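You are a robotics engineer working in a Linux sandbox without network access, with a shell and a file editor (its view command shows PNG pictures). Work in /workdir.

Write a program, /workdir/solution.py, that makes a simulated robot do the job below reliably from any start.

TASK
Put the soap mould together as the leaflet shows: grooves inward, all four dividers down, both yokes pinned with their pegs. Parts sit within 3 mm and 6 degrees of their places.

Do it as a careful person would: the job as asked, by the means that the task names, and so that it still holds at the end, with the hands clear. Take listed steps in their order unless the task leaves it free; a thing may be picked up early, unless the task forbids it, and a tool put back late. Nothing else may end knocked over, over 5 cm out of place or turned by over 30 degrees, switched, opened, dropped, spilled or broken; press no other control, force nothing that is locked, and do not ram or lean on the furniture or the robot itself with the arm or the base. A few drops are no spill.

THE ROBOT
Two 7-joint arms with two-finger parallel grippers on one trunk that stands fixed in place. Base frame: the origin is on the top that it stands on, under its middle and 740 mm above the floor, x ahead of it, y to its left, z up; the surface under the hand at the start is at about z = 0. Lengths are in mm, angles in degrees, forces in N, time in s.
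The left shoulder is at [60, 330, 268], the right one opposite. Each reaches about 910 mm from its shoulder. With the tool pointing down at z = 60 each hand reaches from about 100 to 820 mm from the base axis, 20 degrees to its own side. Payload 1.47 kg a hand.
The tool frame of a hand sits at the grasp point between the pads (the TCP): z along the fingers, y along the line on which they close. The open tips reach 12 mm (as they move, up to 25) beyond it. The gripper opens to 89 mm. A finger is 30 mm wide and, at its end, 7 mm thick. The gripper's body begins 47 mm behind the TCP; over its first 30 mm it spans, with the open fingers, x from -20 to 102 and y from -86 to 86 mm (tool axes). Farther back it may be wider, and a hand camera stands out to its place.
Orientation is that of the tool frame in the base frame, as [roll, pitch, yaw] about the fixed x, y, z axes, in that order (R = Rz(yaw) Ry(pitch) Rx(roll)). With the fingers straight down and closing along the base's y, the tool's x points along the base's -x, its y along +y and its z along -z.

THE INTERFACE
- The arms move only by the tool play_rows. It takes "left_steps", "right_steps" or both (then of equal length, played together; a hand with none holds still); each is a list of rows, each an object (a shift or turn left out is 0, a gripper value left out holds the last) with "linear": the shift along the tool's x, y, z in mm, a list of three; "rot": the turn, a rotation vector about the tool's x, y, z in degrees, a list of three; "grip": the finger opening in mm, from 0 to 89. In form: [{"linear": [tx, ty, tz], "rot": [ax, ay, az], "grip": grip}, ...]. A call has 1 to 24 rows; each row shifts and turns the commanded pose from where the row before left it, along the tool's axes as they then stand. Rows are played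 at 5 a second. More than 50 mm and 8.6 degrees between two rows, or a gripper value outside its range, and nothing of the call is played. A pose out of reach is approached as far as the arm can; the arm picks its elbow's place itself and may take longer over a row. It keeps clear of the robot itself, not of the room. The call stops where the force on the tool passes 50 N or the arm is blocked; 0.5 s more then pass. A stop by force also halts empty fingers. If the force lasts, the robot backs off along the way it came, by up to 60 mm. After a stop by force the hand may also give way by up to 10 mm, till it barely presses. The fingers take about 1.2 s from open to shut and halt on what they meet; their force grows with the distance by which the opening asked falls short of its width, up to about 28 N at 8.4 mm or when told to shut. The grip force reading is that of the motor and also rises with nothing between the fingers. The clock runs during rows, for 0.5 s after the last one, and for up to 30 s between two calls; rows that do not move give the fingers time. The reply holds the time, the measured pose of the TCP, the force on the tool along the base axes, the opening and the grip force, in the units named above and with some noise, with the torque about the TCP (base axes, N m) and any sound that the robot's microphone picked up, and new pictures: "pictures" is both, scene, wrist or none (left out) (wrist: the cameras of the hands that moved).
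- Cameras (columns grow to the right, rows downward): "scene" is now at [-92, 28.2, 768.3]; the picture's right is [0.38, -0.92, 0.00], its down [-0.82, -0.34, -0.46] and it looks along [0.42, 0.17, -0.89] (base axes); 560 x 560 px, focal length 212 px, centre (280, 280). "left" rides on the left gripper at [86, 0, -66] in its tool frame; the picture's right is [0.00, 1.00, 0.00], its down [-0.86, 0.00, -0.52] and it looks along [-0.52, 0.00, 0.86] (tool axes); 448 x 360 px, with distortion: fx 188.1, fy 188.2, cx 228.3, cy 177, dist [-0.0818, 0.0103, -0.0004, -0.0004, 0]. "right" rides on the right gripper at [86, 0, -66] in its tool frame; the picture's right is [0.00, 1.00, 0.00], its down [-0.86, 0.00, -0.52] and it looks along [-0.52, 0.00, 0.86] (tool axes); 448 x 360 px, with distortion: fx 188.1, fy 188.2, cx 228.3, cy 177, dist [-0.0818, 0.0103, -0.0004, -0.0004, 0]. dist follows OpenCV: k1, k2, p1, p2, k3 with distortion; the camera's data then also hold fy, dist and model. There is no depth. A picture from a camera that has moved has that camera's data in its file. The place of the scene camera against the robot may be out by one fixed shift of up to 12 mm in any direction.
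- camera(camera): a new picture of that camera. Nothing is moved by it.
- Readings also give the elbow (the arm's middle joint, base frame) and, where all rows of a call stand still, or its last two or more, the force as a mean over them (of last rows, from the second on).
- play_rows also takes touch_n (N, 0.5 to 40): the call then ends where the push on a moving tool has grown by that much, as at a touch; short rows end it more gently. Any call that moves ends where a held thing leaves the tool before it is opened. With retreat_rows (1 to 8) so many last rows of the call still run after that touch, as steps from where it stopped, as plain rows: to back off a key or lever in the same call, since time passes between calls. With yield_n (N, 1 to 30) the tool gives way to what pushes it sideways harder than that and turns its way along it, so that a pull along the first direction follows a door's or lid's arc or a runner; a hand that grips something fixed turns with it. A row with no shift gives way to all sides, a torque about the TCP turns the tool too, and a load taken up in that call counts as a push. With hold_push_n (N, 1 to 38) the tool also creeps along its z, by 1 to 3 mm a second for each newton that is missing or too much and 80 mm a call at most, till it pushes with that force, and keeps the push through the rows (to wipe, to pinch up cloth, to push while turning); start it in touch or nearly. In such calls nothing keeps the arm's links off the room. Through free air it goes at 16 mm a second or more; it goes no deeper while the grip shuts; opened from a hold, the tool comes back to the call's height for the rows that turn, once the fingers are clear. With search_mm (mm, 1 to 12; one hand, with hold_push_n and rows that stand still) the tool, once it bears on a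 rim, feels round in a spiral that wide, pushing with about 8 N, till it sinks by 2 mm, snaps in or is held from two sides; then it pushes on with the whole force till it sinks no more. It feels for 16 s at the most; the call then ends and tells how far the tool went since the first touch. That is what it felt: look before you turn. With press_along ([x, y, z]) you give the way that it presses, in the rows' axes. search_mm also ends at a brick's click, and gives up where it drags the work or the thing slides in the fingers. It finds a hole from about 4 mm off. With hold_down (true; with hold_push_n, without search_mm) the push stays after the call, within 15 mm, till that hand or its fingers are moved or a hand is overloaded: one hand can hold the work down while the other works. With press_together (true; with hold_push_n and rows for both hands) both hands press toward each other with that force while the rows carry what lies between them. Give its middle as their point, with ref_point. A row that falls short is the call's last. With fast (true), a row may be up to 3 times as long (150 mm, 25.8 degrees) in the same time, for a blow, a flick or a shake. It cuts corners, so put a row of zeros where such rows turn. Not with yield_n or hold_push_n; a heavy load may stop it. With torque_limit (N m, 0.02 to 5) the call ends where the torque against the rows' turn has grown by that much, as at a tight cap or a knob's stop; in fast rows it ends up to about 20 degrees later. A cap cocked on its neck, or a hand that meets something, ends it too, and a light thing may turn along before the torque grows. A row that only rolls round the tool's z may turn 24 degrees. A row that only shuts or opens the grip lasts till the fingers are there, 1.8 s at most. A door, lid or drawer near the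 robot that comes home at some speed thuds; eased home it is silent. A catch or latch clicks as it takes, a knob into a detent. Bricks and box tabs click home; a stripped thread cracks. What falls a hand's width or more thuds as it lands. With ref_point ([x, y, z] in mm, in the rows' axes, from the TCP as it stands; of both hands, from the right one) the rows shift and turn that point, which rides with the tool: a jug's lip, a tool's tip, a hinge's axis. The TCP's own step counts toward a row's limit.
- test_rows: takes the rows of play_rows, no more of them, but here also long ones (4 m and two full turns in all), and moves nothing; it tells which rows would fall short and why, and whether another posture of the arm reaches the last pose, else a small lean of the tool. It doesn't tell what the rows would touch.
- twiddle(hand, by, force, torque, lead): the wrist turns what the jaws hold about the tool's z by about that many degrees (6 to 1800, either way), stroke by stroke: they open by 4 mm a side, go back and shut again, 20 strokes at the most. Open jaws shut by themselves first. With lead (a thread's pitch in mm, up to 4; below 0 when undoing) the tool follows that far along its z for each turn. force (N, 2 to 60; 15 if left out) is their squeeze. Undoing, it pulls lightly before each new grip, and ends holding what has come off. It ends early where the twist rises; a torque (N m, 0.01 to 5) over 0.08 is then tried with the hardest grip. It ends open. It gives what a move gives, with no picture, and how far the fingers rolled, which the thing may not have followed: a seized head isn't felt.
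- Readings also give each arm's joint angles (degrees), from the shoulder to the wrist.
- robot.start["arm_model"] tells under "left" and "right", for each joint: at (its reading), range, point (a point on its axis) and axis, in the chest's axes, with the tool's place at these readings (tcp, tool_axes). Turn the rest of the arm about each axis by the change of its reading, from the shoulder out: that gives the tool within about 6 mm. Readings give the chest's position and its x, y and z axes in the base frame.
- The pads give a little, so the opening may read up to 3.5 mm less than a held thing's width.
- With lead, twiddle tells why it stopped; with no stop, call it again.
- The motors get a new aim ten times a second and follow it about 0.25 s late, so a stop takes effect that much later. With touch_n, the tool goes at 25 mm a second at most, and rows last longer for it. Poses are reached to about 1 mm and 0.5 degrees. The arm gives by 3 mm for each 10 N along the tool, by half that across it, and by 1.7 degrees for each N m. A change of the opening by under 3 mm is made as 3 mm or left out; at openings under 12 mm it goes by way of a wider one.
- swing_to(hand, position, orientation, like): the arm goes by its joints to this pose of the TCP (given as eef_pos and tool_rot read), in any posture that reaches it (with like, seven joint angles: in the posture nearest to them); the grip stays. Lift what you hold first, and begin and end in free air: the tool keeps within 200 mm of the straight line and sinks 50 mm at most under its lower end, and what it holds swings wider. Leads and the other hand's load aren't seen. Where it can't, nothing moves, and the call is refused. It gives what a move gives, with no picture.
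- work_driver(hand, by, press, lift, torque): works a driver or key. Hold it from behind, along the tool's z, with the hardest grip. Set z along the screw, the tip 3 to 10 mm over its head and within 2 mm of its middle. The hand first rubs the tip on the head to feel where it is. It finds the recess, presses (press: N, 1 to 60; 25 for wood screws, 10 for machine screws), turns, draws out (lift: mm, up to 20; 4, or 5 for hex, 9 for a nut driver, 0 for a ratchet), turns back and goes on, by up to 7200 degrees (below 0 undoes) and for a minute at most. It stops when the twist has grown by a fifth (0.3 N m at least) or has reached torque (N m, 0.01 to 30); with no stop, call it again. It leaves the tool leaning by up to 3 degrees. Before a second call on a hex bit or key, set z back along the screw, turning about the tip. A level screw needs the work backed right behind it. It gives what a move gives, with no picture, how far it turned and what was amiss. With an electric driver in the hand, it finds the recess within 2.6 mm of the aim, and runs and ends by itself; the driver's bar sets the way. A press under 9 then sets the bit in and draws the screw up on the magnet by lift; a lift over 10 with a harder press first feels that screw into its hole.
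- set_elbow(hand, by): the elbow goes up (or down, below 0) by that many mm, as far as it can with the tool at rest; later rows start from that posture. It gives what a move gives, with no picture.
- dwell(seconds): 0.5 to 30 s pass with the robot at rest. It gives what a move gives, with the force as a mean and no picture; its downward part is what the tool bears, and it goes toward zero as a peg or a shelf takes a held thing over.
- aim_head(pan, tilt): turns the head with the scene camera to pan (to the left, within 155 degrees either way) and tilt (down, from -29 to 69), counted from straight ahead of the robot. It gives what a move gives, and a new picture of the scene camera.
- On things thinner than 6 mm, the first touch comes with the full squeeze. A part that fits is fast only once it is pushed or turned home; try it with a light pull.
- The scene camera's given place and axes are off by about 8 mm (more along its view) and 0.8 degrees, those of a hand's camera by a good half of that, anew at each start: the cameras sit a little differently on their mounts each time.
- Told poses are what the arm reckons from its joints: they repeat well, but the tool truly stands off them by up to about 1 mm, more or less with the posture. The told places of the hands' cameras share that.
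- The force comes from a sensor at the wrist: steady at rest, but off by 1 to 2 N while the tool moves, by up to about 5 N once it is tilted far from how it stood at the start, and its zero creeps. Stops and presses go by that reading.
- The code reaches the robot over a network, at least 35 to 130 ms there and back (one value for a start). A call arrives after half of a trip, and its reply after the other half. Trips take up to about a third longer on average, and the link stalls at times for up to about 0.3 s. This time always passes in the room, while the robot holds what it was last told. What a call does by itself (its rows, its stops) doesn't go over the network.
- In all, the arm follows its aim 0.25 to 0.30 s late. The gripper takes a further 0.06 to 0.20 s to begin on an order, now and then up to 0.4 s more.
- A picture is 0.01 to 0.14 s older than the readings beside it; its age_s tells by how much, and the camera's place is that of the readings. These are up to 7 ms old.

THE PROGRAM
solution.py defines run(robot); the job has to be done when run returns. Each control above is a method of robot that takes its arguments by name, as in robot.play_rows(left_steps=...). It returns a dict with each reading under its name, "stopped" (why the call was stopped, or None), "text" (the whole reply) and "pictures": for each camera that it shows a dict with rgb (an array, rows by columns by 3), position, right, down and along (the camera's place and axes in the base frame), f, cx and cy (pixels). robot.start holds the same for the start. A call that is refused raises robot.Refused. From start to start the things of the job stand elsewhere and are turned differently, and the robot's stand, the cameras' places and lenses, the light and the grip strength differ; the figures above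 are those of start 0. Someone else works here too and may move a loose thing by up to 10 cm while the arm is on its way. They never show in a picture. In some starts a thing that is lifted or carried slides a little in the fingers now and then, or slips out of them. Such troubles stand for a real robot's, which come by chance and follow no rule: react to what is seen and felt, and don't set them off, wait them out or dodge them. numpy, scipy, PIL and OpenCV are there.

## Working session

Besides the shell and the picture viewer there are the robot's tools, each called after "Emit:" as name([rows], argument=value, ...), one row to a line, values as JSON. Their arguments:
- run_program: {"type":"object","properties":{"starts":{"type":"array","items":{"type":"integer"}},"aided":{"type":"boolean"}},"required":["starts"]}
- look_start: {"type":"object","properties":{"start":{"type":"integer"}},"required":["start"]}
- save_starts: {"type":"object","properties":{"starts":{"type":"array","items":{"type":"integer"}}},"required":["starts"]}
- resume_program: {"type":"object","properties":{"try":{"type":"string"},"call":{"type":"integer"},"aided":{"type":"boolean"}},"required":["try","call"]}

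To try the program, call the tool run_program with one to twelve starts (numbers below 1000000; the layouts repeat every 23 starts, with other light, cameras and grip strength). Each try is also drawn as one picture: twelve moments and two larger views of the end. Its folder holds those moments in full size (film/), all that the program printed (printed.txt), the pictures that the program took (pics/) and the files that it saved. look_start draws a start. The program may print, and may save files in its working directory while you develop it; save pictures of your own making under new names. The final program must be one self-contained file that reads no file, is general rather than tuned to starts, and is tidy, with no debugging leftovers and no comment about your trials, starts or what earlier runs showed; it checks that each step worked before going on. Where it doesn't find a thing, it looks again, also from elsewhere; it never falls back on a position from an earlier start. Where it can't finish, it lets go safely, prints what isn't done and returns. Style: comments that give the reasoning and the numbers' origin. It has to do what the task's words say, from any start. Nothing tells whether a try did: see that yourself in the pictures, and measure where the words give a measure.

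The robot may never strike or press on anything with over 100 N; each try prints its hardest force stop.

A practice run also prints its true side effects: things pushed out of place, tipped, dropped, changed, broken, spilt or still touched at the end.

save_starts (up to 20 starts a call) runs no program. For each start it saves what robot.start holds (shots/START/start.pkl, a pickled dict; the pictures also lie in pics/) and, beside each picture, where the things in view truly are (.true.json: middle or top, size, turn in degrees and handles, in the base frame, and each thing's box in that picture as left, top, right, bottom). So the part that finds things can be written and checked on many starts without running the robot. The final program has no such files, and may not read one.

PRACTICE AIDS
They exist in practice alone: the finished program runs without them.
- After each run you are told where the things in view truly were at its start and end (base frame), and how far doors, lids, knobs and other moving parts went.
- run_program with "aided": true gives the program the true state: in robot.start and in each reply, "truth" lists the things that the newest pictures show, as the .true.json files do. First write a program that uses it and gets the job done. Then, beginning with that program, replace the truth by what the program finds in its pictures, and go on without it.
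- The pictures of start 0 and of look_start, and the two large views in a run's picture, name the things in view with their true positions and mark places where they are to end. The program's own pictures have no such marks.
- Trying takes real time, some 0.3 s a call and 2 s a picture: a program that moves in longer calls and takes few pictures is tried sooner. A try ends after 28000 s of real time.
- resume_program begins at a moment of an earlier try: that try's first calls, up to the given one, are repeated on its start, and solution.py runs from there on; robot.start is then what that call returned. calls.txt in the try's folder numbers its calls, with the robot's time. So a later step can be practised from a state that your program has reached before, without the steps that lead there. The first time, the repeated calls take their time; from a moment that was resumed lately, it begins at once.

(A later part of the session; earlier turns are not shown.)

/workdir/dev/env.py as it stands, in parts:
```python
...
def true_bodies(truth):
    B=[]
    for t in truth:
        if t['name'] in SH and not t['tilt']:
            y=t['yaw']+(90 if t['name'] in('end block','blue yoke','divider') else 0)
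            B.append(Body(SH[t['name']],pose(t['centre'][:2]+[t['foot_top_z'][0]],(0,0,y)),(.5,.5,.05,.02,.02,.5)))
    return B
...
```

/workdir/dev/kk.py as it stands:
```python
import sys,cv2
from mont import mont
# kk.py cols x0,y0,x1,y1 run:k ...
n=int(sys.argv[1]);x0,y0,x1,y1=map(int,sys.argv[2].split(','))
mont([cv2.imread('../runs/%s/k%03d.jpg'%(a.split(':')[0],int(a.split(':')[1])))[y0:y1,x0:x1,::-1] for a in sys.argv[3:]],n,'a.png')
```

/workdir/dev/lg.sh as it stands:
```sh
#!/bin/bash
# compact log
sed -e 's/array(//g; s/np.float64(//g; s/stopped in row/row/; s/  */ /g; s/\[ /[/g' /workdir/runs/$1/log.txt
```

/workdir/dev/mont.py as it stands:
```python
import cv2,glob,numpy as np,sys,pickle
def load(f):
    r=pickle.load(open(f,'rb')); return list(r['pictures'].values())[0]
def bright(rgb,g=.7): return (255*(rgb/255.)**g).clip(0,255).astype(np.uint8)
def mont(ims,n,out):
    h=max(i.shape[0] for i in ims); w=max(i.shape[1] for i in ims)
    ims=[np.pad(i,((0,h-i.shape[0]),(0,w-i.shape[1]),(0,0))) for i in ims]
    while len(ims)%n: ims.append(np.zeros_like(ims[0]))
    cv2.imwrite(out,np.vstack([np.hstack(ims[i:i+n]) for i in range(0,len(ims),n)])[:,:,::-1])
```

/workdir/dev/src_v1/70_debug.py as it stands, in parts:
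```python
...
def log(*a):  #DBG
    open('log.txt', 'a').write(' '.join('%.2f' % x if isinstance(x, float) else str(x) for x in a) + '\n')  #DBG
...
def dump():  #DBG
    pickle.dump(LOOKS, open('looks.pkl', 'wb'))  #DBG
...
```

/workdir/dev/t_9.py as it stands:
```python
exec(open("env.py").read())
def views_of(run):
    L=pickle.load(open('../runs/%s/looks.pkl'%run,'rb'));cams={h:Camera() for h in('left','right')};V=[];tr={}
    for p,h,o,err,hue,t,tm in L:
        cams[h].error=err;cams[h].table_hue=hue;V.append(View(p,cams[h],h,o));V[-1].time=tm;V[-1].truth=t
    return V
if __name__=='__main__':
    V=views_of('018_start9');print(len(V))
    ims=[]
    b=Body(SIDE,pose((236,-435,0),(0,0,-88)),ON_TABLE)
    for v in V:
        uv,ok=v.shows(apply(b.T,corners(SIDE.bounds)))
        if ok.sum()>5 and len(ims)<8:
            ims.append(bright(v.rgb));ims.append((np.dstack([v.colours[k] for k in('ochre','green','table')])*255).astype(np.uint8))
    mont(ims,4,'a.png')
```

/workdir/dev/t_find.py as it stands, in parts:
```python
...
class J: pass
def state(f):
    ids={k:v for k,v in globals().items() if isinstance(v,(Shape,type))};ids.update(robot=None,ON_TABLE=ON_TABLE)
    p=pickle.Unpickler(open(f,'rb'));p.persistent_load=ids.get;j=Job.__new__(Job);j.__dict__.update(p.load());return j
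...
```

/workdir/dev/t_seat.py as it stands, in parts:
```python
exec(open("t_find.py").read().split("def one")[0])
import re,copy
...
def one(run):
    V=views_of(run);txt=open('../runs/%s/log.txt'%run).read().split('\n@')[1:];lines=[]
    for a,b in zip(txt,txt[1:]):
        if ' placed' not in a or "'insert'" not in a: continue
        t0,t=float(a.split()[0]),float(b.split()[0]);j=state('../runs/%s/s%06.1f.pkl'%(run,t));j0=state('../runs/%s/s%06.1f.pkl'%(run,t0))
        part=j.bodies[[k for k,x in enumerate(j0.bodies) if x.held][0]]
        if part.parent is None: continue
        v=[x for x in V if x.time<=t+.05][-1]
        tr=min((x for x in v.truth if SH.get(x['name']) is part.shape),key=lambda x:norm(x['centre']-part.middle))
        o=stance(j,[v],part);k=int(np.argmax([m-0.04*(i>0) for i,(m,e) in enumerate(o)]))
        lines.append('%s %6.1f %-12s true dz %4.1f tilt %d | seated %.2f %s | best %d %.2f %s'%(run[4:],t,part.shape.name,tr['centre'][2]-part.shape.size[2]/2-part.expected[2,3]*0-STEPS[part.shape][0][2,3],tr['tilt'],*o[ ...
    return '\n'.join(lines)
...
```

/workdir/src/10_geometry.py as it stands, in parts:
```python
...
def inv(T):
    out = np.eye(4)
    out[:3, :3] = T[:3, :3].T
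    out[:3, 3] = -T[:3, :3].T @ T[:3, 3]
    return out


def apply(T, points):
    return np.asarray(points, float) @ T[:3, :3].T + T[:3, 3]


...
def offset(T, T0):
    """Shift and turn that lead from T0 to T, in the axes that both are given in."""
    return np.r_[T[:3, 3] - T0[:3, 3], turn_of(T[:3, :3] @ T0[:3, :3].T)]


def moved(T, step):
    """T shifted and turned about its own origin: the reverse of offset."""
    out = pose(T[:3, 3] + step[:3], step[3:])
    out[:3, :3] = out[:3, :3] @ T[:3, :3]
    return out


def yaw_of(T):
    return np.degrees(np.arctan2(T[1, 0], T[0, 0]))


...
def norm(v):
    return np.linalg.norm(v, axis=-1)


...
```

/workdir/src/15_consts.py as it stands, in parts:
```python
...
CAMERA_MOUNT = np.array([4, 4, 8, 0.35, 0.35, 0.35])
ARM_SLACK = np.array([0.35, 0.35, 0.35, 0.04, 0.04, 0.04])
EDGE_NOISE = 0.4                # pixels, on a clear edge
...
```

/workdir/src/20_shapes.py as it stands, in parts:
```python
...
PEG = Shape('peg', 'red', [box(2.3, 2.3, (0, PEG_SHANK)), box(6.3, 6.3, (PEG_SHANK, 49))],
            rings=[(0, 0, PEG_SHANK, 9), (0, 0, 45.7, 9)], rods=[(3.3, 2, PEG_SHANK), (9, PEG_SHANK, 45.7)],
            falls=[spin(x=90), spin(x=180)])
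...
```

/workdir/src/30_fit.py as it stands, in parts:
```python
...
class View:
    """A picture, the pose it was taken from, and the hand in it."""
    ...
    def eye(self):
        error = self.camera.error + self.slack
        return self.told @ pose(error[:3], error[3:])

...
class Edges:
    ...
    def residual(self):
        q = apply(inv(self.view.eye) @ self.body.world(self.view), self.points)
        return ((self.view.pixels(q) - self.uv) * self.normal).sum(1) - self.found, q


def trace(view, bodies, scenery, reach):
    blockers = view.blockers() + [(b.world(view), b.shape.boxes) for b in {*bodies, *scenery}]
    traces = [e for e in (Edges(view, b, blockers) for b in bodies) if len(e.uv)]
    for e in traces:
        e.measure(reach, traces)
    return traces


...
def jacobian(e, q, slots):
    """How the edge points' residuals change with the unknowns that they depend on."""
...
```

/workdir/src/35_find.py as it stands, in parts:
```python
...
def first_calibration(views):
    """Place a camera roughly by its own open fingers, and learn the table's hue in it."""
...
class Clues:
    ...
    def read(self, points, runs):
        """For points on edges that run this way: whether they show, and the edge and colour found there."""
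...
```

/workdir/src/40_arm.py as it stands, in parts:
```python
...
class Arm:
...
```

```bash
cd /workdir/dev; cat > tru.py <<'E'
import sys,pickle
L=pickle.load(open('/workdir/runs/%s/looks.pkl'%sys.argv[1],'rb'));t0,t1=map(float,sys.argv[2:4]);seen=[]
for p,h,o,e,hue,tr,tm in L:
    new=[(x['name'].split()[-1],x['centre'],x['yaw'],x['tilt'],x['foot_top_z']) for x in tr or []]
    new=[n for n in new if n not in seen];seen+=new
    if t0<=tm<=t1 and new: print('%.0f'%tm,h[0],' | '.join('%s %d,%d,%d y%d t%d z%d'%(n,*c,y,t,f[0]) for n,c,y,t,f in new))
E
python tru.py 023_start19 170 440; ../dev/lg.sh 023_start19 | sed -n '/^@228/,/^@432/p' | cut -c1-140
```

```text
180 r base 172,-100,10 y105 t0 z0 | side 216,-88,44 y-75 t0 z11 | side 128,-112,44 y105 t0 z11
208 l block 145,0,149 y105 t1 z120
210 l block 144,1,117 y104 t0 z89
228 l block 145,1,48 y104 t0 z20
308 r block 370,119,28 y90 t0 z0
327 l block 369,117,28 y88 t0 z0
384 r block 197,-201,143 y-75 t1 z113
386 r block 197,-202,117 y-76 t1 z88
395 r block 197,-202,148 y-76 t1 z118
415 r side 219,-88,45 y-75 t6 z11 | block 197,-202,58 y-76 t2 z28 | side 125,-113,45 y105 t6 z11 | block 145,0,49 y105 t0 z21
436 r divider 161,-85,158 y-75 t0 z120
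@228.3
plan end block 30.97 ('left', 'take', [53.22, 137.15, 32.6 ]), [-0.5 , -0.02, -0.87]), -177.67662846417372)) 3s
check end block 0.56 [0.72 1.12 0.03 0. -0. -0.03]
 k013
feel None [-0.23 0.17 -4.72 0.16 0.11 0.11] 1.93
grip 83.60 [0.4 1. 2.1] [-0.23 0.17 -1.52 0.17 0.01 0.11]
@253.8
plan end block 23.94 ('left', 'put_down', [370. , 113.26, 30.79]), [0. , 0.5 , -0.87]), 90.0)) 0s
REFUSED left [58.8 -52.6 -0.5 161.5 25.5 87.3 -123.9] [47.3 0.4 0. 119.15 -19.94 83.83 143.6 ] it found no way there; nothing moved
put [0.4 0.44 0.91 0.01 -0.09 -0.05] [-0.8 0.5 0.3]
@292.0
plan end block 2.54 ('right', 'take', [368.06, 120. , 60.36]), [0.26, 0. , -0.97]), 180.0)) 0s
check end block 0.94 [1.58 -1.74 0.02 -0. -0.01 -0.1 ]
 k014
grip 18.00 [-0.8 0.2 -0.2] [-0.43 0.04 0.06 0.1 -0.05 0.12]
@316.0
plan end block 0.90 ('right', 'insert', [200.14, -200.13, 80.85]), [-0.25, -0.07, -0.97]), 14.715981899141838)) 0s
TROUBLE the end block has slipped out of the fingers
@318.6
find end block 0.73 [368.64 116.44 0.25] 178.47 [-0. -0. 1.] 4
@360.0
plan end block 3.06 ('right', 'take', [366.7 , 116.48, 60.61]), [0.26, -0.01, -0.97]), -1.5305712437429408)) 0s
check end block 0.84 [0.69 0.27 0.01 -0. -0. 0.1 ]
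 k015
grip 18.00 [-0.7 0.5 -0.2] [-0.12 0.56 0.98 -0.01 0.11 -0.07]
@376.3
plan end block 1.40 ('right', 'insert', [199.85, -200.2 , 81.77]), [-0.25, -0.07, -0.97]), -165.2839291461655)) 0s
 regard 0.49 [0.19 -0.12 -4.63 0.12 0.22 0.34]
 base 0.87 [0.55 -1.04 0.03]
 k016
 regard 0.53 [0.28 -0.1 -4.67 0.14 0.25 0.31]
 base 0.58 [0.3 0.14 -0.02]
 k017
 in 0 [-0.9 0. -1.1] [0.45 0.28 2.82 0.11 -0.03 0.05]
TROUBLE the end block did not go down
@391.4
plan end block 7.90 ('right', 'insert', [199.9 , -201.44, 86.57]), [-0.24, -0.07, -0.97]), -165.6039392409735)) 0s
 regard 0.55 [0.22 -0.11 -4.85 0.13 0.26 0.34]
 base 0.86 [-0.02 0.29 0.04]
 k018
 regard 0.50 [0.27 -0.11 -4.65 0.13 0.26 0.32]
 base 0.59 [0.13 0.03 -0.01]
 k019
 down row 15 (r [-0.9 0. -0.7] 10.39
 push [-1. -0.1 -0.1] 9.79
 k020
 placed end block 0.42 [-104.24 -0.13 20.12] [0.04 0.07 -0.52]
@415.1
plan divider 1.17 ('right', 'take', [362.81, -198.86, 81.42]), [0., -0., -1.]), 3.6846693950385476)) 1s
check divider holder 0.84 [0.69 0.37 0.05 -0.04 0.01 0.1 ]
 k021
grip 4.80 [-0.7 0.3 0. ] [0.07 0.37 -0.31 -0.08 0.21 0.17]
@432.6
```

```bash
cd /workdir/dev; cat > t_hand2.py <<'E'
exec(open("t_find.py").read().split("def one")[0])
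import re
rows=[]
for run in sys.argv[1:]:
    V=views_of(run);txt=open('../runs/%s/log.txt'%run).read().split('\n@')[1:]
    for a,b in zip(txt,txt[1:]):
        if "'insert'" not in a or a.count(' regard')<2: continue
        t0,t=float(a.split()[0]),float(b.split()[0]);j0=state('../runs/%s/s%06.1f.pkl'%(run,t0))
        arm=[x for x in j0.arms if x.load][0];part=arm.load
        reg=[np.array(x.split(),float) for x in re.findall(r'regard \S+ \[(.*)\]',a)]
        vs=[x for x in V if t0<x.time<=t+.05][:2];s='';big=False
        for v,r in zip(vs,reg):
            T=v.tool@part.parent;c=part.shape.bounds.mean(0)
            tr=min((x for x in v.truth if SH.get(x['name']) is part.shape),key=lambda x:norm(x['centre']-apply(T,c)))
            d=apply(inv(T),tr['centre'])-c;s+=' | true %s t%d est %s'%(d.round(1),tr['tilt'],r[:3].round(1));big|=d[2]<-2 or abs(d[0])>1.6
        if big and arm.misses==0: print(run[9:],t0,part.shape.name[-4:],'toolz',inv(part.parent)[:3,2].round(2)[[0]],re.sub(' +',' ',s))
E
OMP_NUM_THREADS=1 python t_hand2.py 022_start{3,6} 023_start{0,1,7,9,10,11,13,16,18,19,20,22}
```

```text
3 153.8 side toolz [0.]  | true [-1.6 -0. -0.9] t0 est [-0.2 0.1 -0.4] | true [-0.9 -0. -0.2] t1 est [-0.5 0.2 -0. ]
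3 387.4 ider toolz [-0.]  | true [ 1.7 -0.7 -0.7] t0 est [ 0. -0.2 -0.4] | true [ 2.6 -0.3 -3.5] t0 est [ 0.1 -0.3 -3.4]
3 429.2 ider toolz [0.]  | true [ 1.8 0.1 -0.7] t0 est [ 0.1 -0.3 -0.6] | true [ 1.9 -0.5 -0.6] t0 est [ 0.1 -0.3 -0.5]
3 480.0 ider toolz [0.]  | true [-0.3 -1.2 -6.6] t0 est [ 0.1 -0.1 -5. ] | true [-0.2 -0.7 -6.1] t0 est [ 0.1 -0.2 -4.9]
3 526.9 ider toolz [-0.]  | true [ 1.9 0.2 -6.7] t0 est [ 0. -0.4 -5.6] | true [ 2.3 -0.1 -6.7] t0 est [ 0. -0.4 -5.7]
3 723.2 peg toolz [-0.25]  | true [-0.4 -0.5 -2.5] t0 est [ 0. -0.3 -1.4] | true [-1.3 -0.5 -2.5] t0 est [-0. -0.3 -1.7]
6 385.9 ider toolz [-0.]  | true [ 2.7 -0.2 -0.5] t0 est [ 0.1 -0.5 -0.9] | true [ 2.1 -0.7 -0.3] t1 est [ 0. -0.5 -0.8]
6 489.0 ider toolz [0.]  | true [ 1.9 0.1 -0.1] t0 est [ 0. -0.5 -1.1] | true [ 2.7 -0. -0.4] t0 est [ 0. -0.5 -1.1]
6 529.4 ider toolz [-0.]  | true [ 2.4 -0.6 -0.7] t0 est [ 0. -0.5 -0.7] | true [2.2 0.1 0.1] t0 est [ 0. -0.5 -0.6]
1 107.5 side toolz [0.]  | true [-0.5 -0.1 -6.4] t0 est [-0.5 0.1 -6.2] | true [-0.2 -0.1 -6.1] t0 est [-0.5 -0. -6.3]
1 386.4 side toolz [0.]  | true [-0.3 0.7 -4.6] t0 est [ 0.1 0. -5. ] | true [ 0.4 0.8 -4.2] t0 est [ 0. 0.1 -5. ]
1 558.7 lock toolz [0.]  | true [ 1.7 0.7 -12. ] t0 est [ 0.1 0.5 -13.1] | true [ 2.1 0.3 -12.8] t0 est [ 0.4 0.4 -13.2]
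1 653.2 ider toolz [-0.]  | true [ 0.7 -0. -3.4] t0 est [ 0. -0. -2.4] | true [ 0.3 0.2 -2.6] t0 est [-0. 0.2 -2.9]
7 610.3 peg toolz [-0.22]  | true [ 1.9 -0.9 -0.1] t0 est [-0. -0.4 0.3] | true [ 1.5 -1.3 -0.2] t0 est [-0. -0.4 0.3]
9 282.6 lock toolz [0.]  | true [-1.5 -0.6 2.4] t0 est [-0.3 0.4 1.8] | true [-1.7 -0.9 2.5] t0 est [-0.3 0.4 1.8]
9 321.7 lock toolz [0.]  | true [ 3.1 -0.7 2.1] t1 est [ 0.3 -0.2 0.5] | true [ 3.2 -0.3 2. ] t0 est [ 0.4 -0.2 0.8]
9 489.6 ider toolz [0.]  | true [2.3 0.8 3. ] t0 est [ 0.1 -0.3 0.2] | true [1.5 0.3 3.1] t0 est [ 0.1 -0.2 1.1]
9 530.5 ider toolz [-0.]  | true [ 1.5 0.9 -3.7] t0 est [ 0.1 -0.2 -6.1] | true [ 1.6 1. -3.5] t0 est [ 0.1 -0.2 -6.1]
9 676.8 yoke toolz [0.25]  | true [-1.3 -0.4 -0.1] t0 est [-0.6 -0.1 0.5] | true [-2.1 -0.4 -0.4] t0 est [-0.7 -0.1 0.6]
9 762.2 peg toolz [0.]  | true [-2.3 0.5 3.1] t1 est [-0. -0. -0.2] | true [-2.7 0.2 2.8] t1 est [-0. -0. -0.1]
10 231.1 lock toolz [0.]  | true [ 1.8 0.4 -0.3] t1 est [ 0.1 -0. 1.4] | true [ 1.3 -0.3 -0.2] t1 est [ 0.2 -0. 1.3]
10 272.2 lock toolz [-0.]  | true [ 0.4 0.9 -7.7] t0 est [ 0. 0.1 -6.4] | true [ 1. -0.1 -6.9] t0 est [ 0. 0.1 -6.4]
10 570.8 peg toolz [-0.]  | true [ 2.4 0.2 -0.8] t0 est [ 0. -0.3 -0.7] | true [2.3 0.4 0.2] t0 est [ 0. -0.3 -0.7]
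10 612.0 peg toolz [-0.]  | true [-2.3 1.7 -0.6] t1 est [ 0. -0. -0.8] | true [-1.9 1.4 -0.2] t1 est [ 0. 0.1 -0.3]
11 287.8 lock toolz [-0.]  | true [-2.5 0.4 -0.5] t0 est [-0. -0.2 0.4] | true [-2.7 -0.2 -0.6] t0 est [-0. -0.3 0.4]
11 334.0 ider toolz [-0.]  | true [ 1.7 -0.1 0.1] t0 est [ 0. 0.2 -0.2] | true [ 1.7 0.6 -0.5] t0 est [ 0. 0.3 -0.2]
11 624.6 peg toolz [0.5]  | true [-2.7 0.5 -0.6] t1 est [-0. -0.1 0.3] | true [-2.6 0.6 -0.4] t1 est [-0. -0.1 0.4]
13 209.8 lock toolz [-0.]  | true [ -0.4 -0.7 -13.5] t0 est [ -0.2 0.7 -13.6] | true [ 0.4 -0.7 -13.8] t1 est [ -0.2 0.7 -13.6]
13 304.1 ider toolz [-0.]  | true [ 0.3 0.7 -6.2] t0 est [-0. 0.2 -4.2] | true [ 0.7 0.4 -6.3] t0 est [-0. 0.2 -4. ]
13 530.0 yoke toolz [-0.26]  | true [ 0.8 -0.3 -2.4] t0 est [ 0.4 -0.8 -1.6] | true [ 0.7 -0.8 -2.1] t0 est [ 0.4 -0.8 -1.4]
13 616.7 peg toolz [0.22]  | true [-1.5 -0.4 0.3] t1 est [-0.1 0.5 -0.3] | true [-2. -0.3 0.2] t1 est [-0.1 0.4 -0.2]
16 640.2 ider toolz [0.]  | true [ 1.9 1.1 -0.6] t0 est [ 0.1 -0.2 -0.2] | true [ 1.3 0.8 -0.6] t0 est [ 0. -0.2 -0.5]
18 108.5 side toolz [0.]  | true [-0.1 -0. -3.6] t0 est [-0.2 -0.1 -3. ] | true [-0.1 -0.1 -3. ] t0 est [-0.3 -0. -3.3]
18 535.0 peg toolz [-0.]  | true [ 0.2 -1.5 -2.2] t0 est [-0. -0.2 -1.8] | true [ 0. -0.3 -1.6] t0 est [ 0. -0.1 -1.8]
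19 107.8 side toolz [0.]  | true [-0.6 0.1 -5.7] t0 est [-0.3 -0. -6.4] | true [-0.3 -0.4 -5.6] t0 est [-0. 0.1 -5.7]
19 376.3 lock toolz [-0.26]  | true [-0.1 0.7 -5.4] t1 est [ 0.2 -0.1 -4.6] | true [-0.1 0.9 -5.8] t1 est [ 0.3 -0.1 -4.7]
19 533.9 ider toolz [-0.]  | true [-0.3 0.5 -5.9] t0 est [-0.1 0.2 -3.7] | true [-0.6 0.9 -5.6] t0 est [ 0.1 0.2 -3.8]
19 730.9 ider toolz [0.26]  | true [ 1.1 0.7 -5.7] t1 est [ 0. 0. -8.2] | true [ 0.8 0.3 -6.3] t1 est [ 0. 0. -8.]
20 109.2 side toolz [-0.26]  | true [-0.9 -0.6 -3.1] t0 est [-0.5 -0.1 -2.8] | true [-1.1 -0.9 -3.4] t0 est [-0.3 -0.2 -2.6]
20 159.8 side toolz [-0.26]  | true [-1.6 0.1 -3. ] t3 est [-0.6 -0.2 -5.7] | true [-1.7 0. -3.4] t2 est [-0.4 -0.2 -4.4]
22 105.4 side toolz [0.]  | true [-0.9 -0.8 -0.1] t0 est [-0.2 0.3 -0.2] | true [-2. -0.8 0.1] t0 est [-0.2 0.2 -0.4]
22 160.7 side toolz [0.5]  | true [-2.1 -1.2 -0.5] t0 est [-0. -0.1 0.6] | true [-2.2 -0.6 -0.5] t0 est [-0.3 -0.1 0.7]
22 258.8 lock toolz [0.]  | true [-3.6 -0.8 -0.6] t0 est [-0.1 -0.5 -0.2] | true [-3.1 -0.8 -0.2] t0 est [-0.1 -0.6 -0.1]
22 301.8 ider toolz [-0.]  | true [-2.1 -0.1 0.4] t1 est [ 0. -0.5 1.5] | true [-2. -0.1 0.1] t1 est [-0. -0.4 1.5]
22 524.4 yoke toolz [0.]  | true [ 2.2 0.3 -0.5] t1 est [-0.2 0.5 0.3] | true [ 2.3 0. -0.4] t1 est [-0. 0.5 0.4]
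```

```bash
cd /workdir/dev; python kk.py 2 100,0,800,640 023_start19:19 023_start19:20; cat > t_cal.py <<'E'
exec(open("t_find.py").read().split("def one")[0])
def one(run):
    V=views_of(run);cams={v.hand:v.camera for v in V};est={h:c.error.copy() for h,c in cams.items()}
    first={}
    for h in cams:
        own=[v for v in V if v.hand==h][:4];hue=cams[h].table_hue;first_calibration(own);first[h]=cams[h].error[:3].copy();cams[h].error=est[h].copy()
    # reference: every view with its own true bodies
    H={h:np.diag(CAMERA_MOUNT**-2.) for h in cams}
    pool={};jobs=[]
    for v in V:
        B=[]
        for t,b in zip([t for t in v.truth if t['name'] in SH and not t['tilt']],true_bodies(v.truth)):
            if t['foot_top_z'][0]>62 or b.shape is PEG: continue
            b=pool.setdefault((t['name'],*t['centre'],t['yaw']),b);b.sigma=np.array([.3,.3,.1,.02,.02,.3]);B.append(b)
        jobs.append((v,B))
    bodies=list(pool.values());cameras=list(cams.values())
    sigma=np.concatenate([b.sigma for b in bodies]+[CAMERA_MOUNT]*2+[ARM_SLACK]*len(V));slots={k:6*i+np.arange(6) for i,k in enumerate([*bodies,*cameras,*V])}
    for reach in (4,3,2,2):
        traces=[e for v,B in jobs for e in trace(v,B,B,reach)]
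        for cut in (1.5*reach,reach,.6*reach):
            st=np.concatenate([offset(b.T,b.expected) for b in bodies]+[c.error for c in cameras]+[v.slack for v in V]);H,g=np.diag(sigma**-2.),st/sigma**2
            for e in traces:
                r,q=e.residual();col,J=jacobian(e,q,slots);w=e.weight*np.clip(1-(r/cut)**2,0,1)**2/EDGE_NOISE**2
                H[np.ix_(col,col)]+=J.T@(J*w[:,None]);g[col]+=J.T@(r*w)
            s=-np.linalg.solve(H,g)
            for b in bodies:b.T=moved(b.T,s[slots[b]])
            for c in cameras:c.error=c.error+s[slots[c]]
            for v in V:v.slack=v.slack+s[slots[v]]
    return [(run,h,cams[h].error,est[h],first[h]) for h in cams]
if __name__=='__main__':
  from multiprocessing import Pool
  cv2.setNumThreads(0)
  R=sum(Pool(2).map(one,sys.argv[1:],1),[]);pickle.dump(R,open('cal.pkl','wb'))
  for run,h,ref,est,first in R: print(run[9:],h[0],'ref',ref.round(1),'survey-ref',(est-ref).round(2),'fingers-ref',(first-ref[:3]).round(1))
  D=np.array([np.r_[e-r,f-r[:3]] for _,_,r,e,f in R]);print(D.mean(0),D.std(0))
E
time OMP_NUM_THREADS=1 python t_cal.py 022_start{3,6} 023_start{0,7,9,10,11,13,18,22} | sed 's/  */ /g'
```

```text
3 l ref [-2.6 0.2 5.4 0.1 -0. -0.4] survey-ref [ 0.04 -0.09 -0.59 -0.02 -0.06 0.05] fingers-ref [-0.1 -0.4 -0.2]
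3 r ref [-6.1 2.6 -0.7 0.2 -0.3 -0.2] survey-ref [ 0.56 1.25 -0.07 0.07 -0.05 0.06] fingers-ref [-0.6 0.2 -0.1]
6 l ref [ 1.6 -2.7 4.7 0.4 -0.5 -0. ] survey-ref [ 1.03 0.18 0.73 -0.03 -0.06 0.13] fingers-ref [-1.3 -0.5 0.5]
6 r ref [ 0.4 1.5 -4.4 -0.6 0.4 -0. ] survey-ref [ 0.77 0.76 0.62 0.03 -0.09 0.17] fingers-ref [ 0.9 2.3 -0.4]
0 l ref [1.3 1.4 3.1 0.1 0.1 0. ] survey-ref [ 0.1 0.31 -0.22 0.06 -0.04 -0. ] fingers-ref [0. 0.4 0.1]
0 r ref [ 5.3 -7.5 -2.2 -0.3 -0.1 0.2] survey-ref [ 0.22 0.05 -0.14 0.03 0.06 0.08] fingers-ref [-0. 0.3 -0.6]
7 l ref [ 0.1 -5.3 -1.6 -0.1 0. -0.1] survey-ref [ 0.31 0.01 -0.12 -0.01 -0.04 0.07] fingers-ref [ 0.2 0.1 -1.2]
7 r ref [-0.8 -0.4 0.7 -0.3 -0.1 -0.3] survey-ref [ 0.41 0.79 0.45 0.09 -0.1 0.03] fingers-ref [ 0.1 0.2 -1.5]
9 l ref [ 1.2 1.1 8.6 -0.6 0. 0.3] survey-ref [ 0.34 -0.09 0.03 0.05 -0.04 -0.01] fingers-ref [ 0.1 0.7 -1.4]
9 r ref [ -1.4 0. -14.6 -0.1 -0.2 0.2] survey-ref [ 0.16 -0.02 0.28 0. -0.02 -0.01] fingers-ref [-0.3 0.8 3.8]
10 l ref [ 0.4 4.2 -2.6 0.1 -0.5 -0.3] survey-ref [ 0.21 -0.35 -0.98 -0.04 -0.05 0.01] fingers-ref [-1.1 -0.4 -0.2]
10 r ref [ 1.9 1.6 -1.4 0.2 0. -0.3] survey-ref [ 0.47 0.63 0.07 0.09 -0.07 0.01] fingers-ref [0.4 0.2 0.6]
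11 l ref [ 1.8 -1.6 0.4 0.1 0.2 -0.2] survey-ref [ 0.19 0.05 -0.2 0.02 0.02 -0.04] fingers-ref [ 1.5 0.4 -1.2]
11 r ref [ 1.9 2.8 -4. -0.5 0.3 -0. ] survey-ref [-0.11 1.06 0.64 0.06 0.02 0.01] fingers-ref [ 1.4 2. -0.8]
13 l ref [ 2.2 -1.4 -11.7 0.4 -0.2 0.5] survey-ref [ 1.11 -0.08 -0.15 -0.03 -0.09 0.05] fingers-ref [-0.9 -0.8 0.9]
13 r ref [ 2. 1.3 -1.1 -0.1 -0.4 0.1] survey-ref [ 0.13 -0.02 -0.71 -0.06 -0.05 0.1 ] fingers-ref [-1.7 0.5 0.3]
18 l ref [ 0.2 0.2 -3.7 0.3 -0.5 0.1] survey-ref [ 0.23 0.1 -0.21 0.04 -0.07 0.03] fingers-ref [-0.9 -0.4 0.9]
18 r ref [ 0.1 2. -4.7 -0. -0. -0.1] survey-ref [ 0.23 -0.18 -0.13 0.05 0.02 0.07] fingers-ref [ 0.2 -0.2 -0.1]
22 l ref [-0. -1.5 5.7 0.7 -0.1 -0. ] survey-ref [-0.58 1.54 1.13 -0.13 0.01 0.15] fingers-ref [ 0.3 -0.7 -0.5]
22 r ref [-0.2 1.4 -9.9 0.2 0.2 -0.2] survey-ref [ 0.53 0.25 -0.35 0.09 -0.04 0.04] fingers-ref [ 1.5 -0.6 1.1]
[ 0.32 0.31 0. 0.02 -0.04 0.05 -0.02 0.21 0. ] [0.37 0.51 0.5 0.06 0.04 0.05 0.86 0.78 1.15]
real	0m48.088s
user	1m32.376s
sys	0m1.554s
```

View /workdir/dev/a.png

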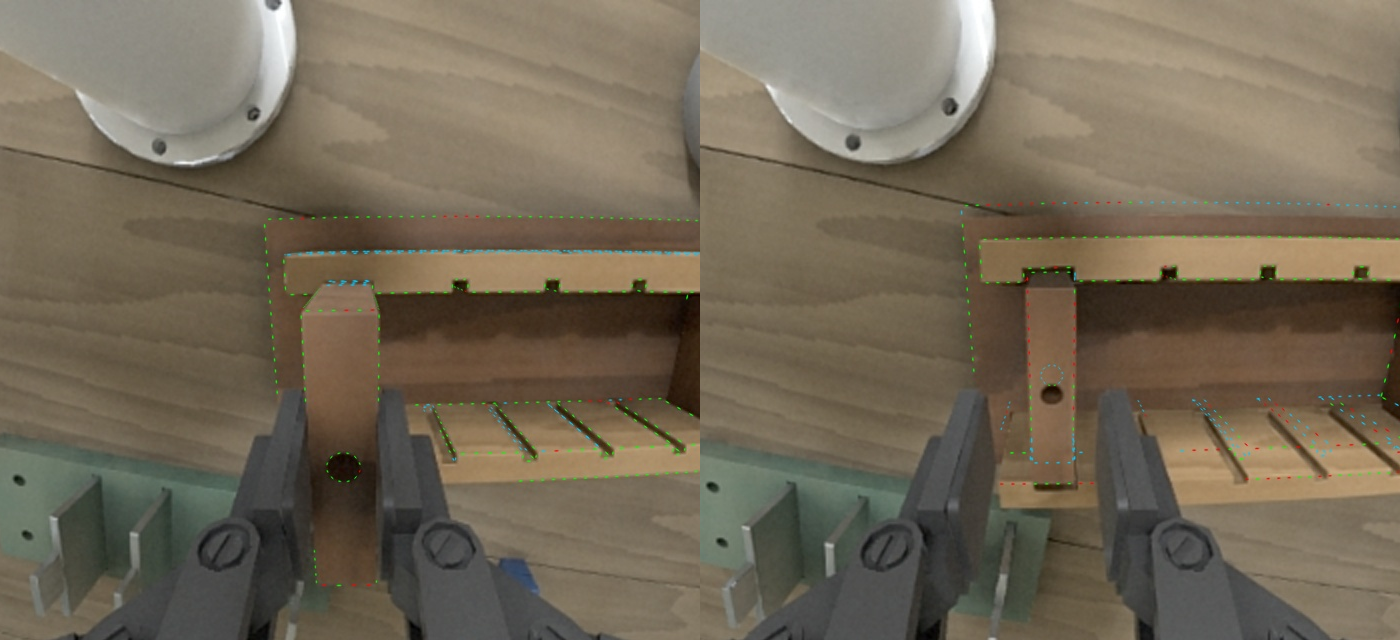

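```bash
cd /workdir/dev; ../dev/lg.sh 023_start22 | sed -n '/^@237/,/^@301/p' | cut -c1-140; python tru.py 023_start22 0 285 | grep -o "^[0-9]* .\|block[^|]*\|base[^|]*" | tr '\n' ' '; cat > t_x.py <<'E'
exec(open("t_find.py").read().split("def one")[0])
for s in range(0,26,4):
    st=pickle.load(open('../shots/%d/start.pkl'%s,'rb'))
    for h in('left','right'):
        a=Arm(None,h,st);print(s,h,offset(View(st['pictures'][h],None,h).tool,a.pose))
E
python t_x.py
```

```text
@237.3
plan end block 1.51 ('left', 'take', [343.48, 334.46, 57.61]), [0., 0., -1.]), -25.718889219028455)) 0s
check end block 0.81 [-3.33 2.53 0.01 0. 0. -0.05]
 k013
grip 18.00 [-0.3 -0.2 0.1] [-0.11 -0.07 -0.63 -0.07 0.12 0.07]
@258.8
plan end block 1.21 ('left', 'insert', [190.97, 154.88, 77.3 ]), [-0., 0., -1.]), -4.609197842306355)) 0s
 regard 0.50 [-0.06 -0.51 -0.17 0.11 -0.07 0.16]
 base 0.88 [-3.75 0.83 -0.15]
 k014
 regard 0.46 [-0.12 -0.61 -0.07 -0.07 -0.1 0.44]
 base 0.61 [0.1 -0.43 0.02]
 k015
 down None [0. 0.3 0.4] -0.05
 k016
 placed end block 0.98 [-103.89 -0.07 19.99] [0.01 0.09 -0.17]
@283.2
plan divider 0.86 ('left', 'take', [404.66, -114.85, 81.59]), [0., 0., -1.]), 171.75874999471372)) 1s
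check divider holder 0.89 [0.3 -0.01 -0.37 0.01 -0.01 -0.06]
 k017
grip 4.80 [0.3 0.4 -0.1] [0.31 -0.13 0.38 0.12 0.03 -0.02]
@301.8
9 l base 181,55,10 y-95 t0 z0  block 343,336,28 y-116 t0 z0  block 343,-5,28 y26 t0 z0  110 r 115 r 132 r base 182,54,10 y-95 t0 z0  166 l 171 l 187 l base 182,51,10 y-95 t0 z0  217 r block 175,-51,148 y-95 t1 z120 220 r block 175,-53,117 y-95 t0 z89 237 r block 175,-53,48 y-95 t0 z20 263 l block 194,155,148 y-95 t0 z120 266 l block 190,155,117 y-95 t0 z89 283 l block 190,154,48 y-95 t0 z20 0 left [-0.8  -0.21  0.09  0.02  0.   -0.07]
0 right [ 0.41 -0.37  0.19  0.07 -0.02 -0.05]
4 left [-0.85  0.42 -0.43  0.06 -0.04 -0.09]
4 right [-0.74 -0.72 -0.02  0.03 -0.05 -0.  ]
8 left [ 0.29 -0.67 -0.11 -0.02  0.01 -0.02]
8 right [ 0.4   0.85  0.1   0.05 -0.   -0.06]
12 left [ 1.57  0.69 -1.73  0.03  0.02 -0.03]
12 right [-0.81  0.12  0.09  0.01  0.01  0.  ]
16 left [-0.63  0.25 -0.05  0.02  0.03 -0.05]
16 right [-0.2  -0.81 -0.   -0.03  0.   -0.12]
20 left [-0.55  0.39 -0.16  0.07  0.04  0.01]
20 right [-0.05 -0.64  0.6   0.1   0.03 -0.02]
24 left [-0.62 -0.31 -0.35 -0.03  0.    0.07]
24 right [ 0.94 -0.12  0.23 -0.01  0.05  0.06]
```

```bash
cd /workdir/dev; cat > t_x.py <<'E'
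exec(open("t_find.py").read().split("def one")[0])
for run in ('023_start9','023_start22','023_start10','023_start19'):
    V=views_of(run);D={'left':[],'right':[]}
    for f in sorted(glob.glob('../runs/%s/s*.pkl'%run)):
        j=state(f);t=j.arms[0].readings['time']
        for v in V:
            if abs(v.time-t)<.02:
                a=[a for a in j.arms if a.name==v.hand][0];D[v.hand].append(offset(inv(a.pose)@v.tool,np.eye(4)))
    for h,d in D.items(): print(run,h,len(d),np.mean(d,0),np.std(d,0))
for s in (0,9,22,10,19):
    st=pickle.load(open('../shots/%d/start.pkl'%s,'rb'))
    for h in('left','right'):
        a=Arm(None,h,st);print(s,h,offset(inv(a.pose)@View(st['pictures'][h],None,h).tool,np.eye(4)))
E
python t_x.py
```

```text
023_start9 left 3 [ 0.27 -0.13  0.16  0.03  0.04 -0.05] [0.72 0.54 0.06 0.11 0.04 0.03]
023_start9 right 11 [-1.23  0.17  2.54 -0.07 -0.01 -0.05] [0.41 0.53 0.21 0.08 0.09 0.03]
023_start22 left 6 [-0.09  0.17  0.02  0.01  0.03  0.  ] [0.71 0.46 0.23 0.01 0.03 0.03]
023_start22 right 7 [ 0.42  0.19 -0.15 -0.02  0.04 -0.02] [0.42 0.45 0.15 0.05 0.03 0.02]
023_start10 left 5 [ 0.49 -0.44  0.09  0.05 -0.06 -0.01] [0.49 0.21 0.21 0.07 0.03 0.03]
023_start10 right 8 [-0.17  0.   -0.2   0.01 -0.02 -0.01] [0.58 0.39 0.14 0.06 0.04 0.02]
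023_start19 left 33 [-0.08  0.57  0.13 -0.05  0.02  0.05] [0.39 0.64 0.19 0.06 0.05 0.03]
023_start19 right 13 [ 0.5  -0.26  0.12 -0.02  0.02  0.03] [0.37 0.65 0.2  0.07 0.08 0.03]
0 left [ 0.8  -0.21 -0.09 -0.02  0.    0.07]
0 right [-0.41 -0.37 -0.19 -0.07 -0.02  0.05]
9 left [-0.89 -0.57 -0.17 -0.04 -0.15 -0.02]
9 right [-1.93  1.16  2.24  0.02 -0.2  -0.02]
22 left [ 0.85 -0.19 -0.26  0.03 -0.04  0.04]
22 right [-0.52 -0.39 -0.52  0.01 -0.02  0.05]
10 left [-0.9  -0.55  0.07 -0.05 -0.09  0.01]
10 right [-0.22  1.14 -0.49 -0.03 -0.09 -0.04]
19 left [ 0.9  -0.58  0.23  0.02  0.08  0.04]
19 right [ 0.29 -0.77  0.31  0.02  0.08 -0.01]
```

```bash
cd /workdir/dev; cat > t_x.py <<'E'
exec(open("t_find.py").read().split("def one")[0])
for run,hh in (('023_start9','right'),('023_start19','left'),('023_start19','right'),('023_start10','right')):
    V=views_of(run);D=[]
    for f in sorted(glob.glob('../runs/%s/s*.pkl'%run)):
        j=state(f);t=j.arms[0].readings['time']
        for v in V:
            if abs(v.time-t)<.02 and v.hand==hh:
                a=[a for a in j.arms if a.name==v.hand][0];D.append((a.pose,offset(v.tool,a.pose),offset(a.pose,a.aim)))
    A=np.concatenate([np.c_[T[:3,:3],np.eye(3)] for T,d,_ in D]);b=np.concatenate([d[:3] for T,d,_ in D])
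    x=np.linalg.solve(A.T@A+.05*np.eye(6),A.T@b);print(run,hh,x,'resid',(A@x-b).reshape(-1,3).std(0))
    for T,d,e in D[:11]: print('   ',T[:3,3].round(0),round(yaw_of(T)),d,e[:3])
E
python t_x.py | sed 's/  */ /g'
```

```text
023_start9 right [-1.66 -0.03 1.64 0.32 0.75 -0.88] resid [0.1 0.14 0.2 ]
 [ 207. -651. 340.] -120 [ 1.15 2.2 -2.28 -0.01 -0.18 0.03] [-0.6 0.31 0.4 ]
 [284. -68. 126.] 27 [-1.22 -0.06 -2.96 -0.01 -0.13 0.06] [-0.84 -0.71 0.2 ]
 [ 321. -148. 134.] 26 [-0.58 0.2 -2.92 -0.02 -0.12 -0.01] [-0.85 -0.6 0.8 ]
 [456. 205. 240.] 60 [-0.72 -0.66 -2.54 -0.03 -0.1 0.08] [ 0.09 -0.62 -0.5 ]
 [397. -61. 127.] 117 [ 0.93 -0.97 -2.47 -0.07 -0.13 0.06] [ 0.09 0.04 -0.1 ]
 [321. -98. 147.] 117 [ 1.02 -0.95 -2.35 0.02 -0.1 0.1 ] [-0.5 -0.6 0. ]
 [357. -81. 146.] 117 [ 1.06 -0.59 -2.54 -0.01 -0.14 0.07] [-0.28 -0.54 0.2 ]
 [ 286. -115. 156.] 117 [ 1.19 -0.55 -2.82 0. -0.19 0.05] [-0.88 -0.64 0.5 ]
 [ 251. -132. 147.] 117 [ 1.13 -0.56 -2.57 -0.06 -0.07 0.08] [-0.42 0.44 0. ]
 [397. -61. 168.] 116 [ 1.02 -0.86 -2.25 0.03 -0.14 0.04] [-0.04 -0.32 -0.2 ]
 [ 209. -153. 168.] 26 [-1.19 0.16 -2.46 -0.01 -0.16 0.01] [-0.4 -0.5 0.4]
023_start19 left [-0.03 -0.05 0.14 -0.95 -0.02 0.04] resid [0.15 0.17 0.18]
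 [148. 2. 132.] 15 [-1.04 0.12 0.16 -0. 0.13 -0.07] [0.12 0.53 0.5 ]
 [251. 26. 240.] 60 [-1.1 -0. 0.14 -0.01 0.1 -0.09] [0.31 0.13 0. ]
 [251. 26. 240.] 60 [-1.09 0.03 -0.15 -0.01 0.05 -0.01] [0.38 0.17 0.5 ]
 [253. 26. 240.] 60 [-0.92 -0.12 0.11 -0.08 0.07 -0.07] [0.02 0.21 0.4 ]
 [ 192. -116. 201.] -166 [-1.17 -0.11 -0.18 0. 0.05 -0.09] [-0.13 -0.35 0.11]
 [180. -78. 159.] -166 [-0.81 -0.34 -0.32 -0.01 0.11 -0.05] [0.6 0.3 0.1]
 [ 202. -153. 201.] 14 [-0.8 -0.1 0.34 0.02 0.06 -0.01] [ 0.24 -0.14 -0.25]
 [612. 183. 240.] -90 [-1.2 0.01 -0.39 0.01 0.03 -0.02] [0.09 0.31 0.4 ]
 [259. 28. 240.] 60 [-0.85 0.1 0.08 0.01 0.12 -0.09] [-0.1 0.07 0. ]
 [631. 188. 240.] -90 [-0.67 0.1 -0.13 -0.08 0.03 0. ] [-0.04 -0.41 0.2 ]
 [631. 188. 240.] -90 [-0.75 0.04 -0. -0.03 0.12 -0.06] [0.04 0.16 0. ]
023_start19 right [ 0.45 -0.16 -0.06 0.27 -0.65 -0.17] resid [0.18 0.19 0.21]
 [ 208. -658. 340.] -120 [ 0.15 -1.1 -0.16 -0. 0.07 -0.06] [0.1 0.01 0.1 ]
 [216. -88. 132.] -75 [ 0.64 -1.01 -0.27 -0.08 0.12 -0.07] [-0.73 0.24 0.3 ]
 [119. -71. 129.] 105 [-0.42 -0.27 0.07 0.02 0.06 0.03] [ 0.31 -0.13 -0.2 ]
 [403. 170. 241.] 60 [ 0.44 -0.07 0.2 -0.02 0.1 0.01] [ 0.51 -0.02 0.9 ]
 [ 199. -202. 147.] -166 [-0.15 -0.55 0.22 -0.02 0.1 -0.04] [-0.06 -0.76 0. ]
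 [161. -85. 197.] 14 [ 0.48 -0.72 0.15 -0.1 0.07 -0.04] [ 0.22 -0.15 -0.08]
 [172. -80. 195.] -166 [ 0.08 -1.36 -0.49 -0.03 0.09 -0.05] [ 0.14 0.22 -0.35]
 [ 194. -154. 200.] -166 [-0.31 -0.78 -0.27 -0.05 0.04 -0.04] [-0.1 0.12 -0.12]
 [166. -43. 154.] 15 [ 0.88 -0.4 -0.3 -0.12 0.06 -0.07] [0.91 0.24 0.5 ]
 [ 257. -223. 241.] -60 [ 0.67 -0.92 0.06 -0.09 0.1 -0.02] [-0.32 -0.35 0.7 ]
 [ 135. -128. 240.] -150 [ 0.17 -0.93 -0.2 -0.01 0.07 -0.06] [ 0.01 -0.28 0.3 ]
023_start10 right [-0.12 0.03 -0. 0.05 0.68 0.18] resid [0.12 0.14 0.13]
 [ 207. -658. 339.] -120 [ 0.02 0.67 0.37 0.03 -0.1 0. ] [-0.5 -0.09 -0.6 ]
 [336. -82. 130.] 30 [ 0.09 0.37 0.26 0. -0.06 0.03] [-0.86 0.13 0.1 ]
 [294. -54. 147.] 120 [-0.13 0.7 0.1 -0. -0.06 -0.01] [ 0.38 -0.06 -0.1 ]
 [259. -73. 147.] -60 [-0.04 1.01 0.26 0.02 -0.02 0.05] [-0.23 -0.43 0.5 ]
 [327. -34. 147.] 120 [ 0.19 0.5 0.28 0.01 -0.06 -0. ] [ 0.38 -0.16 -0.2 ]
 [227. -93. 147.] 120 [ 0.24 0.68 0.03 0.05 -0.05 -0.01] [ 0.75 0.19 -0.3 ]
 [367. -13. 168.] -60 [-0.1 0.78 -0.02 0.07 -0.02 0.01] [-0.12 -0.36 0.4 ]
 [ 187. -115. 168.] -60 [ 0.07 0.83 0.26 0.06 -0.08 0.05] [ 0.4 -0.5 0.5]
```

```bash
cd /workdir/dev; cat > t_cal2.py <<'E'
exec(open("t_find.py").read().split("def one")[0])
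def one(run):
    V=views_of(run);cams={v.hand:v.camera for v in V};CW={}
    for hh in cams:
      D=[]
      for f in sorted(glob.glob('../runs/%s/s*.pkl'%run)):
        j=state(f);t=j.arms[0].readings['time']
        for v in V:
            if abs(v.time-t)<.02 and v.hand==hh:
                a=[a for a in j.arms if a.name==v.hand][0];D.append((a.pose,offset(v.tool,a.pose)))
      A=np.concatenate([np.c_[T[:3,:3],np.eye(3)] for T,d in D]);b=np.concatenate([d[:3] for T,d in D])
      CW[hh]=np.linalg.solve(A.T@A+.05*np.eye(6),A.T@b),len(D)
    pool={};jobs=[]
    for v in V:
        B=[]
        for t,b in zip([t for t in v.truth if t['name'] in SH and not t['tilt']],true_bodies(v.truth)):
            if t['foot_top_z'][0]>62 or b.shape is PEG: continue
            b=pool.setdefault((t['name'],*t['centre'],t['yaw']),b);b.sigma=np.array([.3,.3,.1,.02,.02,.3]);B.append(b)
        jobs.append((v,B))
    bodies=list(pool.values());cameras=list(cams.values())
    sigma=np.concatenate([b.sigma for b in bodies]+[CAMERA_MOUNT]*2+[np.array([1.5,1.5,1.5,.04,.04,.04])]*len(V));slots={k:6*i+np.arange(6) for i,k in enumerate([*bodies,*cameras,*V])}
    for reach in (4,3,2,2):
        traces=[e for v,B in jobs for e in trace(v,B,B,reach)]
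        for cut in (1.5*reach,reach,.6*reach):
            st=np.concatenate([offset(b.T,b.expected) for b in bodies]+[c.error for c in cameras]+[v.slack for v in V]);H,g=np.diag(sigma**-2.),st/sigma**2
            for e in traces:
                r,q=e.residual();col,J=jacobian(e,q,slots);w=e.weight*np.clip(1-(r/cut)**2,0,1)**2/EDGE_NOISE**2
                H[np.ix_(col,col)]+=J.T@(J*w[:,None]);g[col]+=J.T@(r*w)
            s=-np.linalg.solve(H,g)
            for b in bodies:b.T=moved(b.T,s[slots[b]])
            for c in cameras:c.error=c.error+s[slots[c]]
            for v in V:v.slack=v.slack+s[slots[v]]
    out=[]
    for h in cams:
        S=np.array([v.told[:3,:3]@v.slack[:3] for v in V if v.hand==h])
        out.append('%s %s n%d c %s  w %s  true-told %s sd %s'%(run[9:],h[0],CW[h][1],CW[h][0][:3].round(1),CW[h][0][3:].round(1),np.median(S,0).round(1),S.std(0).round(1)))
    return out
if __name__=='__main__':
  from multiprocessing import Pool
  cv2.setNumThreads(0)
  print('\n'.join(sum(Pool(2).map(one,sys.argv[1:],1),[])))
E
OMP_NUM_THREADS=1 python t_cal2.py 022_start{3,6} 023_start{0,7,9,10,11,13,18,22} | sed 's/  */ /g; s/\[ /[/g'
```

```text
3 l n8 c [0. 0. 0.2] w [0.4 0.7 0. ] true-told [-0.2 -0.4 -0.1] sd [0.4 0.4 0.3]
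3 r n6 c [0.1 -0. -0.1] w [-0.6 0.3 0.1] true-told [0.3 -0.2 -0. ] sd [0.4 0.4 0.2]
6 l n8 c [-0.1 -0.2 0.1] w [0.6 0.5 0.2] true-told [-0.9 0.3 -0.1] sd [0.6 0.6 0.6]
6 r n7 c [-0.3 -0.1 0.5] w [-0.5 0.2 0.8] true-told [0.6 -0.1 -0. ] sd [0.4 0.5 0.3]
0 l n6 c [-0.1 -0.3 0.1] w [-0.5 -0.2 -0.1] true-told [0.4 0. -0. ] sd [0.3 0.3 0.3]
0 r n7 c [0.1 -0. -0. ] w [0.4 -0.1 0. ] true-told [0.1 0.4 0. ] sd [0.4 0.5 0.3]
7 l n6 c [-0.2 0.1 -0. ] w [0.6 0. -0.3] true-told [-0.5 -0. 0. ] sd [0.3 0.3 0.3]
7 r n7 c [0. 0.1 0.1] w [-0.4 0.6 0.2] true-told [0.4 -0.4 0. ] sd [0.4 0.4 0.3]
9 l n3 c [0. 0.1 0.4] w [0.8 -0.4 0.3] true-told [-1.1 0.9 -0.1] sd [0.3 0.5 0.3]
9 r n11 c [-1.7 -0. 1.6] w [0.3 0.8 -0.9] true-told [-0.3 -0.4 -0. ] sd [0.4 0.7 0.4]
10 l n5 c [0.3 0.2 0.1] w [0.9 -0.1 0.1] true-told [-0.6 0.3 -0. ] sd [0.4 0.3 0.4]
10 r n8 c [-0.1 0. -0. ] w [0. 0.7 0.2] true-told [-0.2 -0.9 0. ] sd [0.3 0.2 0.3]
11 l n7 c [-0.1 -0.2 -0. ] w [-0.4 -0.5 -0. ] true-told [0.2 0.4 -0. ] sd [0.3 0.4 0.3]
11 r n6 c [-0.2 -0. -0.1] w [0.6 -0.1 0.1] true-told [-1. 0.3 -0.1] sd [0.5 0.5 0.2]
13 l n9 c [-0.2 0.1 0.6] w [0.3 0.3 0.1] true-told [-0.8 -0.4 0. ] sd [0.4 0.4 0.2]
13 r n4 c [-0.3 0.2 -0.1] w [-0.5 -0.1 0. ] true-told [0.4 0.2 -0.2] sd [0.3 0.3 0.5]
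18 l n12 c [-0.2 -0.1 0.7] w [0.6 0.5 0.6] true-told [-0.3 -0.3 -0. ] sd [0.4 0.4 0.3]
18 r n1 c [0. 0.2 -0.2] w [-0.2 0.1 0.2] true-told [0.6 -0.7 0. ] sd [0.3 0.2 0.1]
22 l n6 c [0. -0. 0.5] w [-0.8 -0.3 0.5] true-told [0.9 0.6 0. ] sd [0.2 0.3 0.2]
22 r n7 c [-0. 0. -0.1] w [0.6 -0.4 0. ] true-told [-0.2 0.3 0. ] sd [0.3 0.4 0.2]
```

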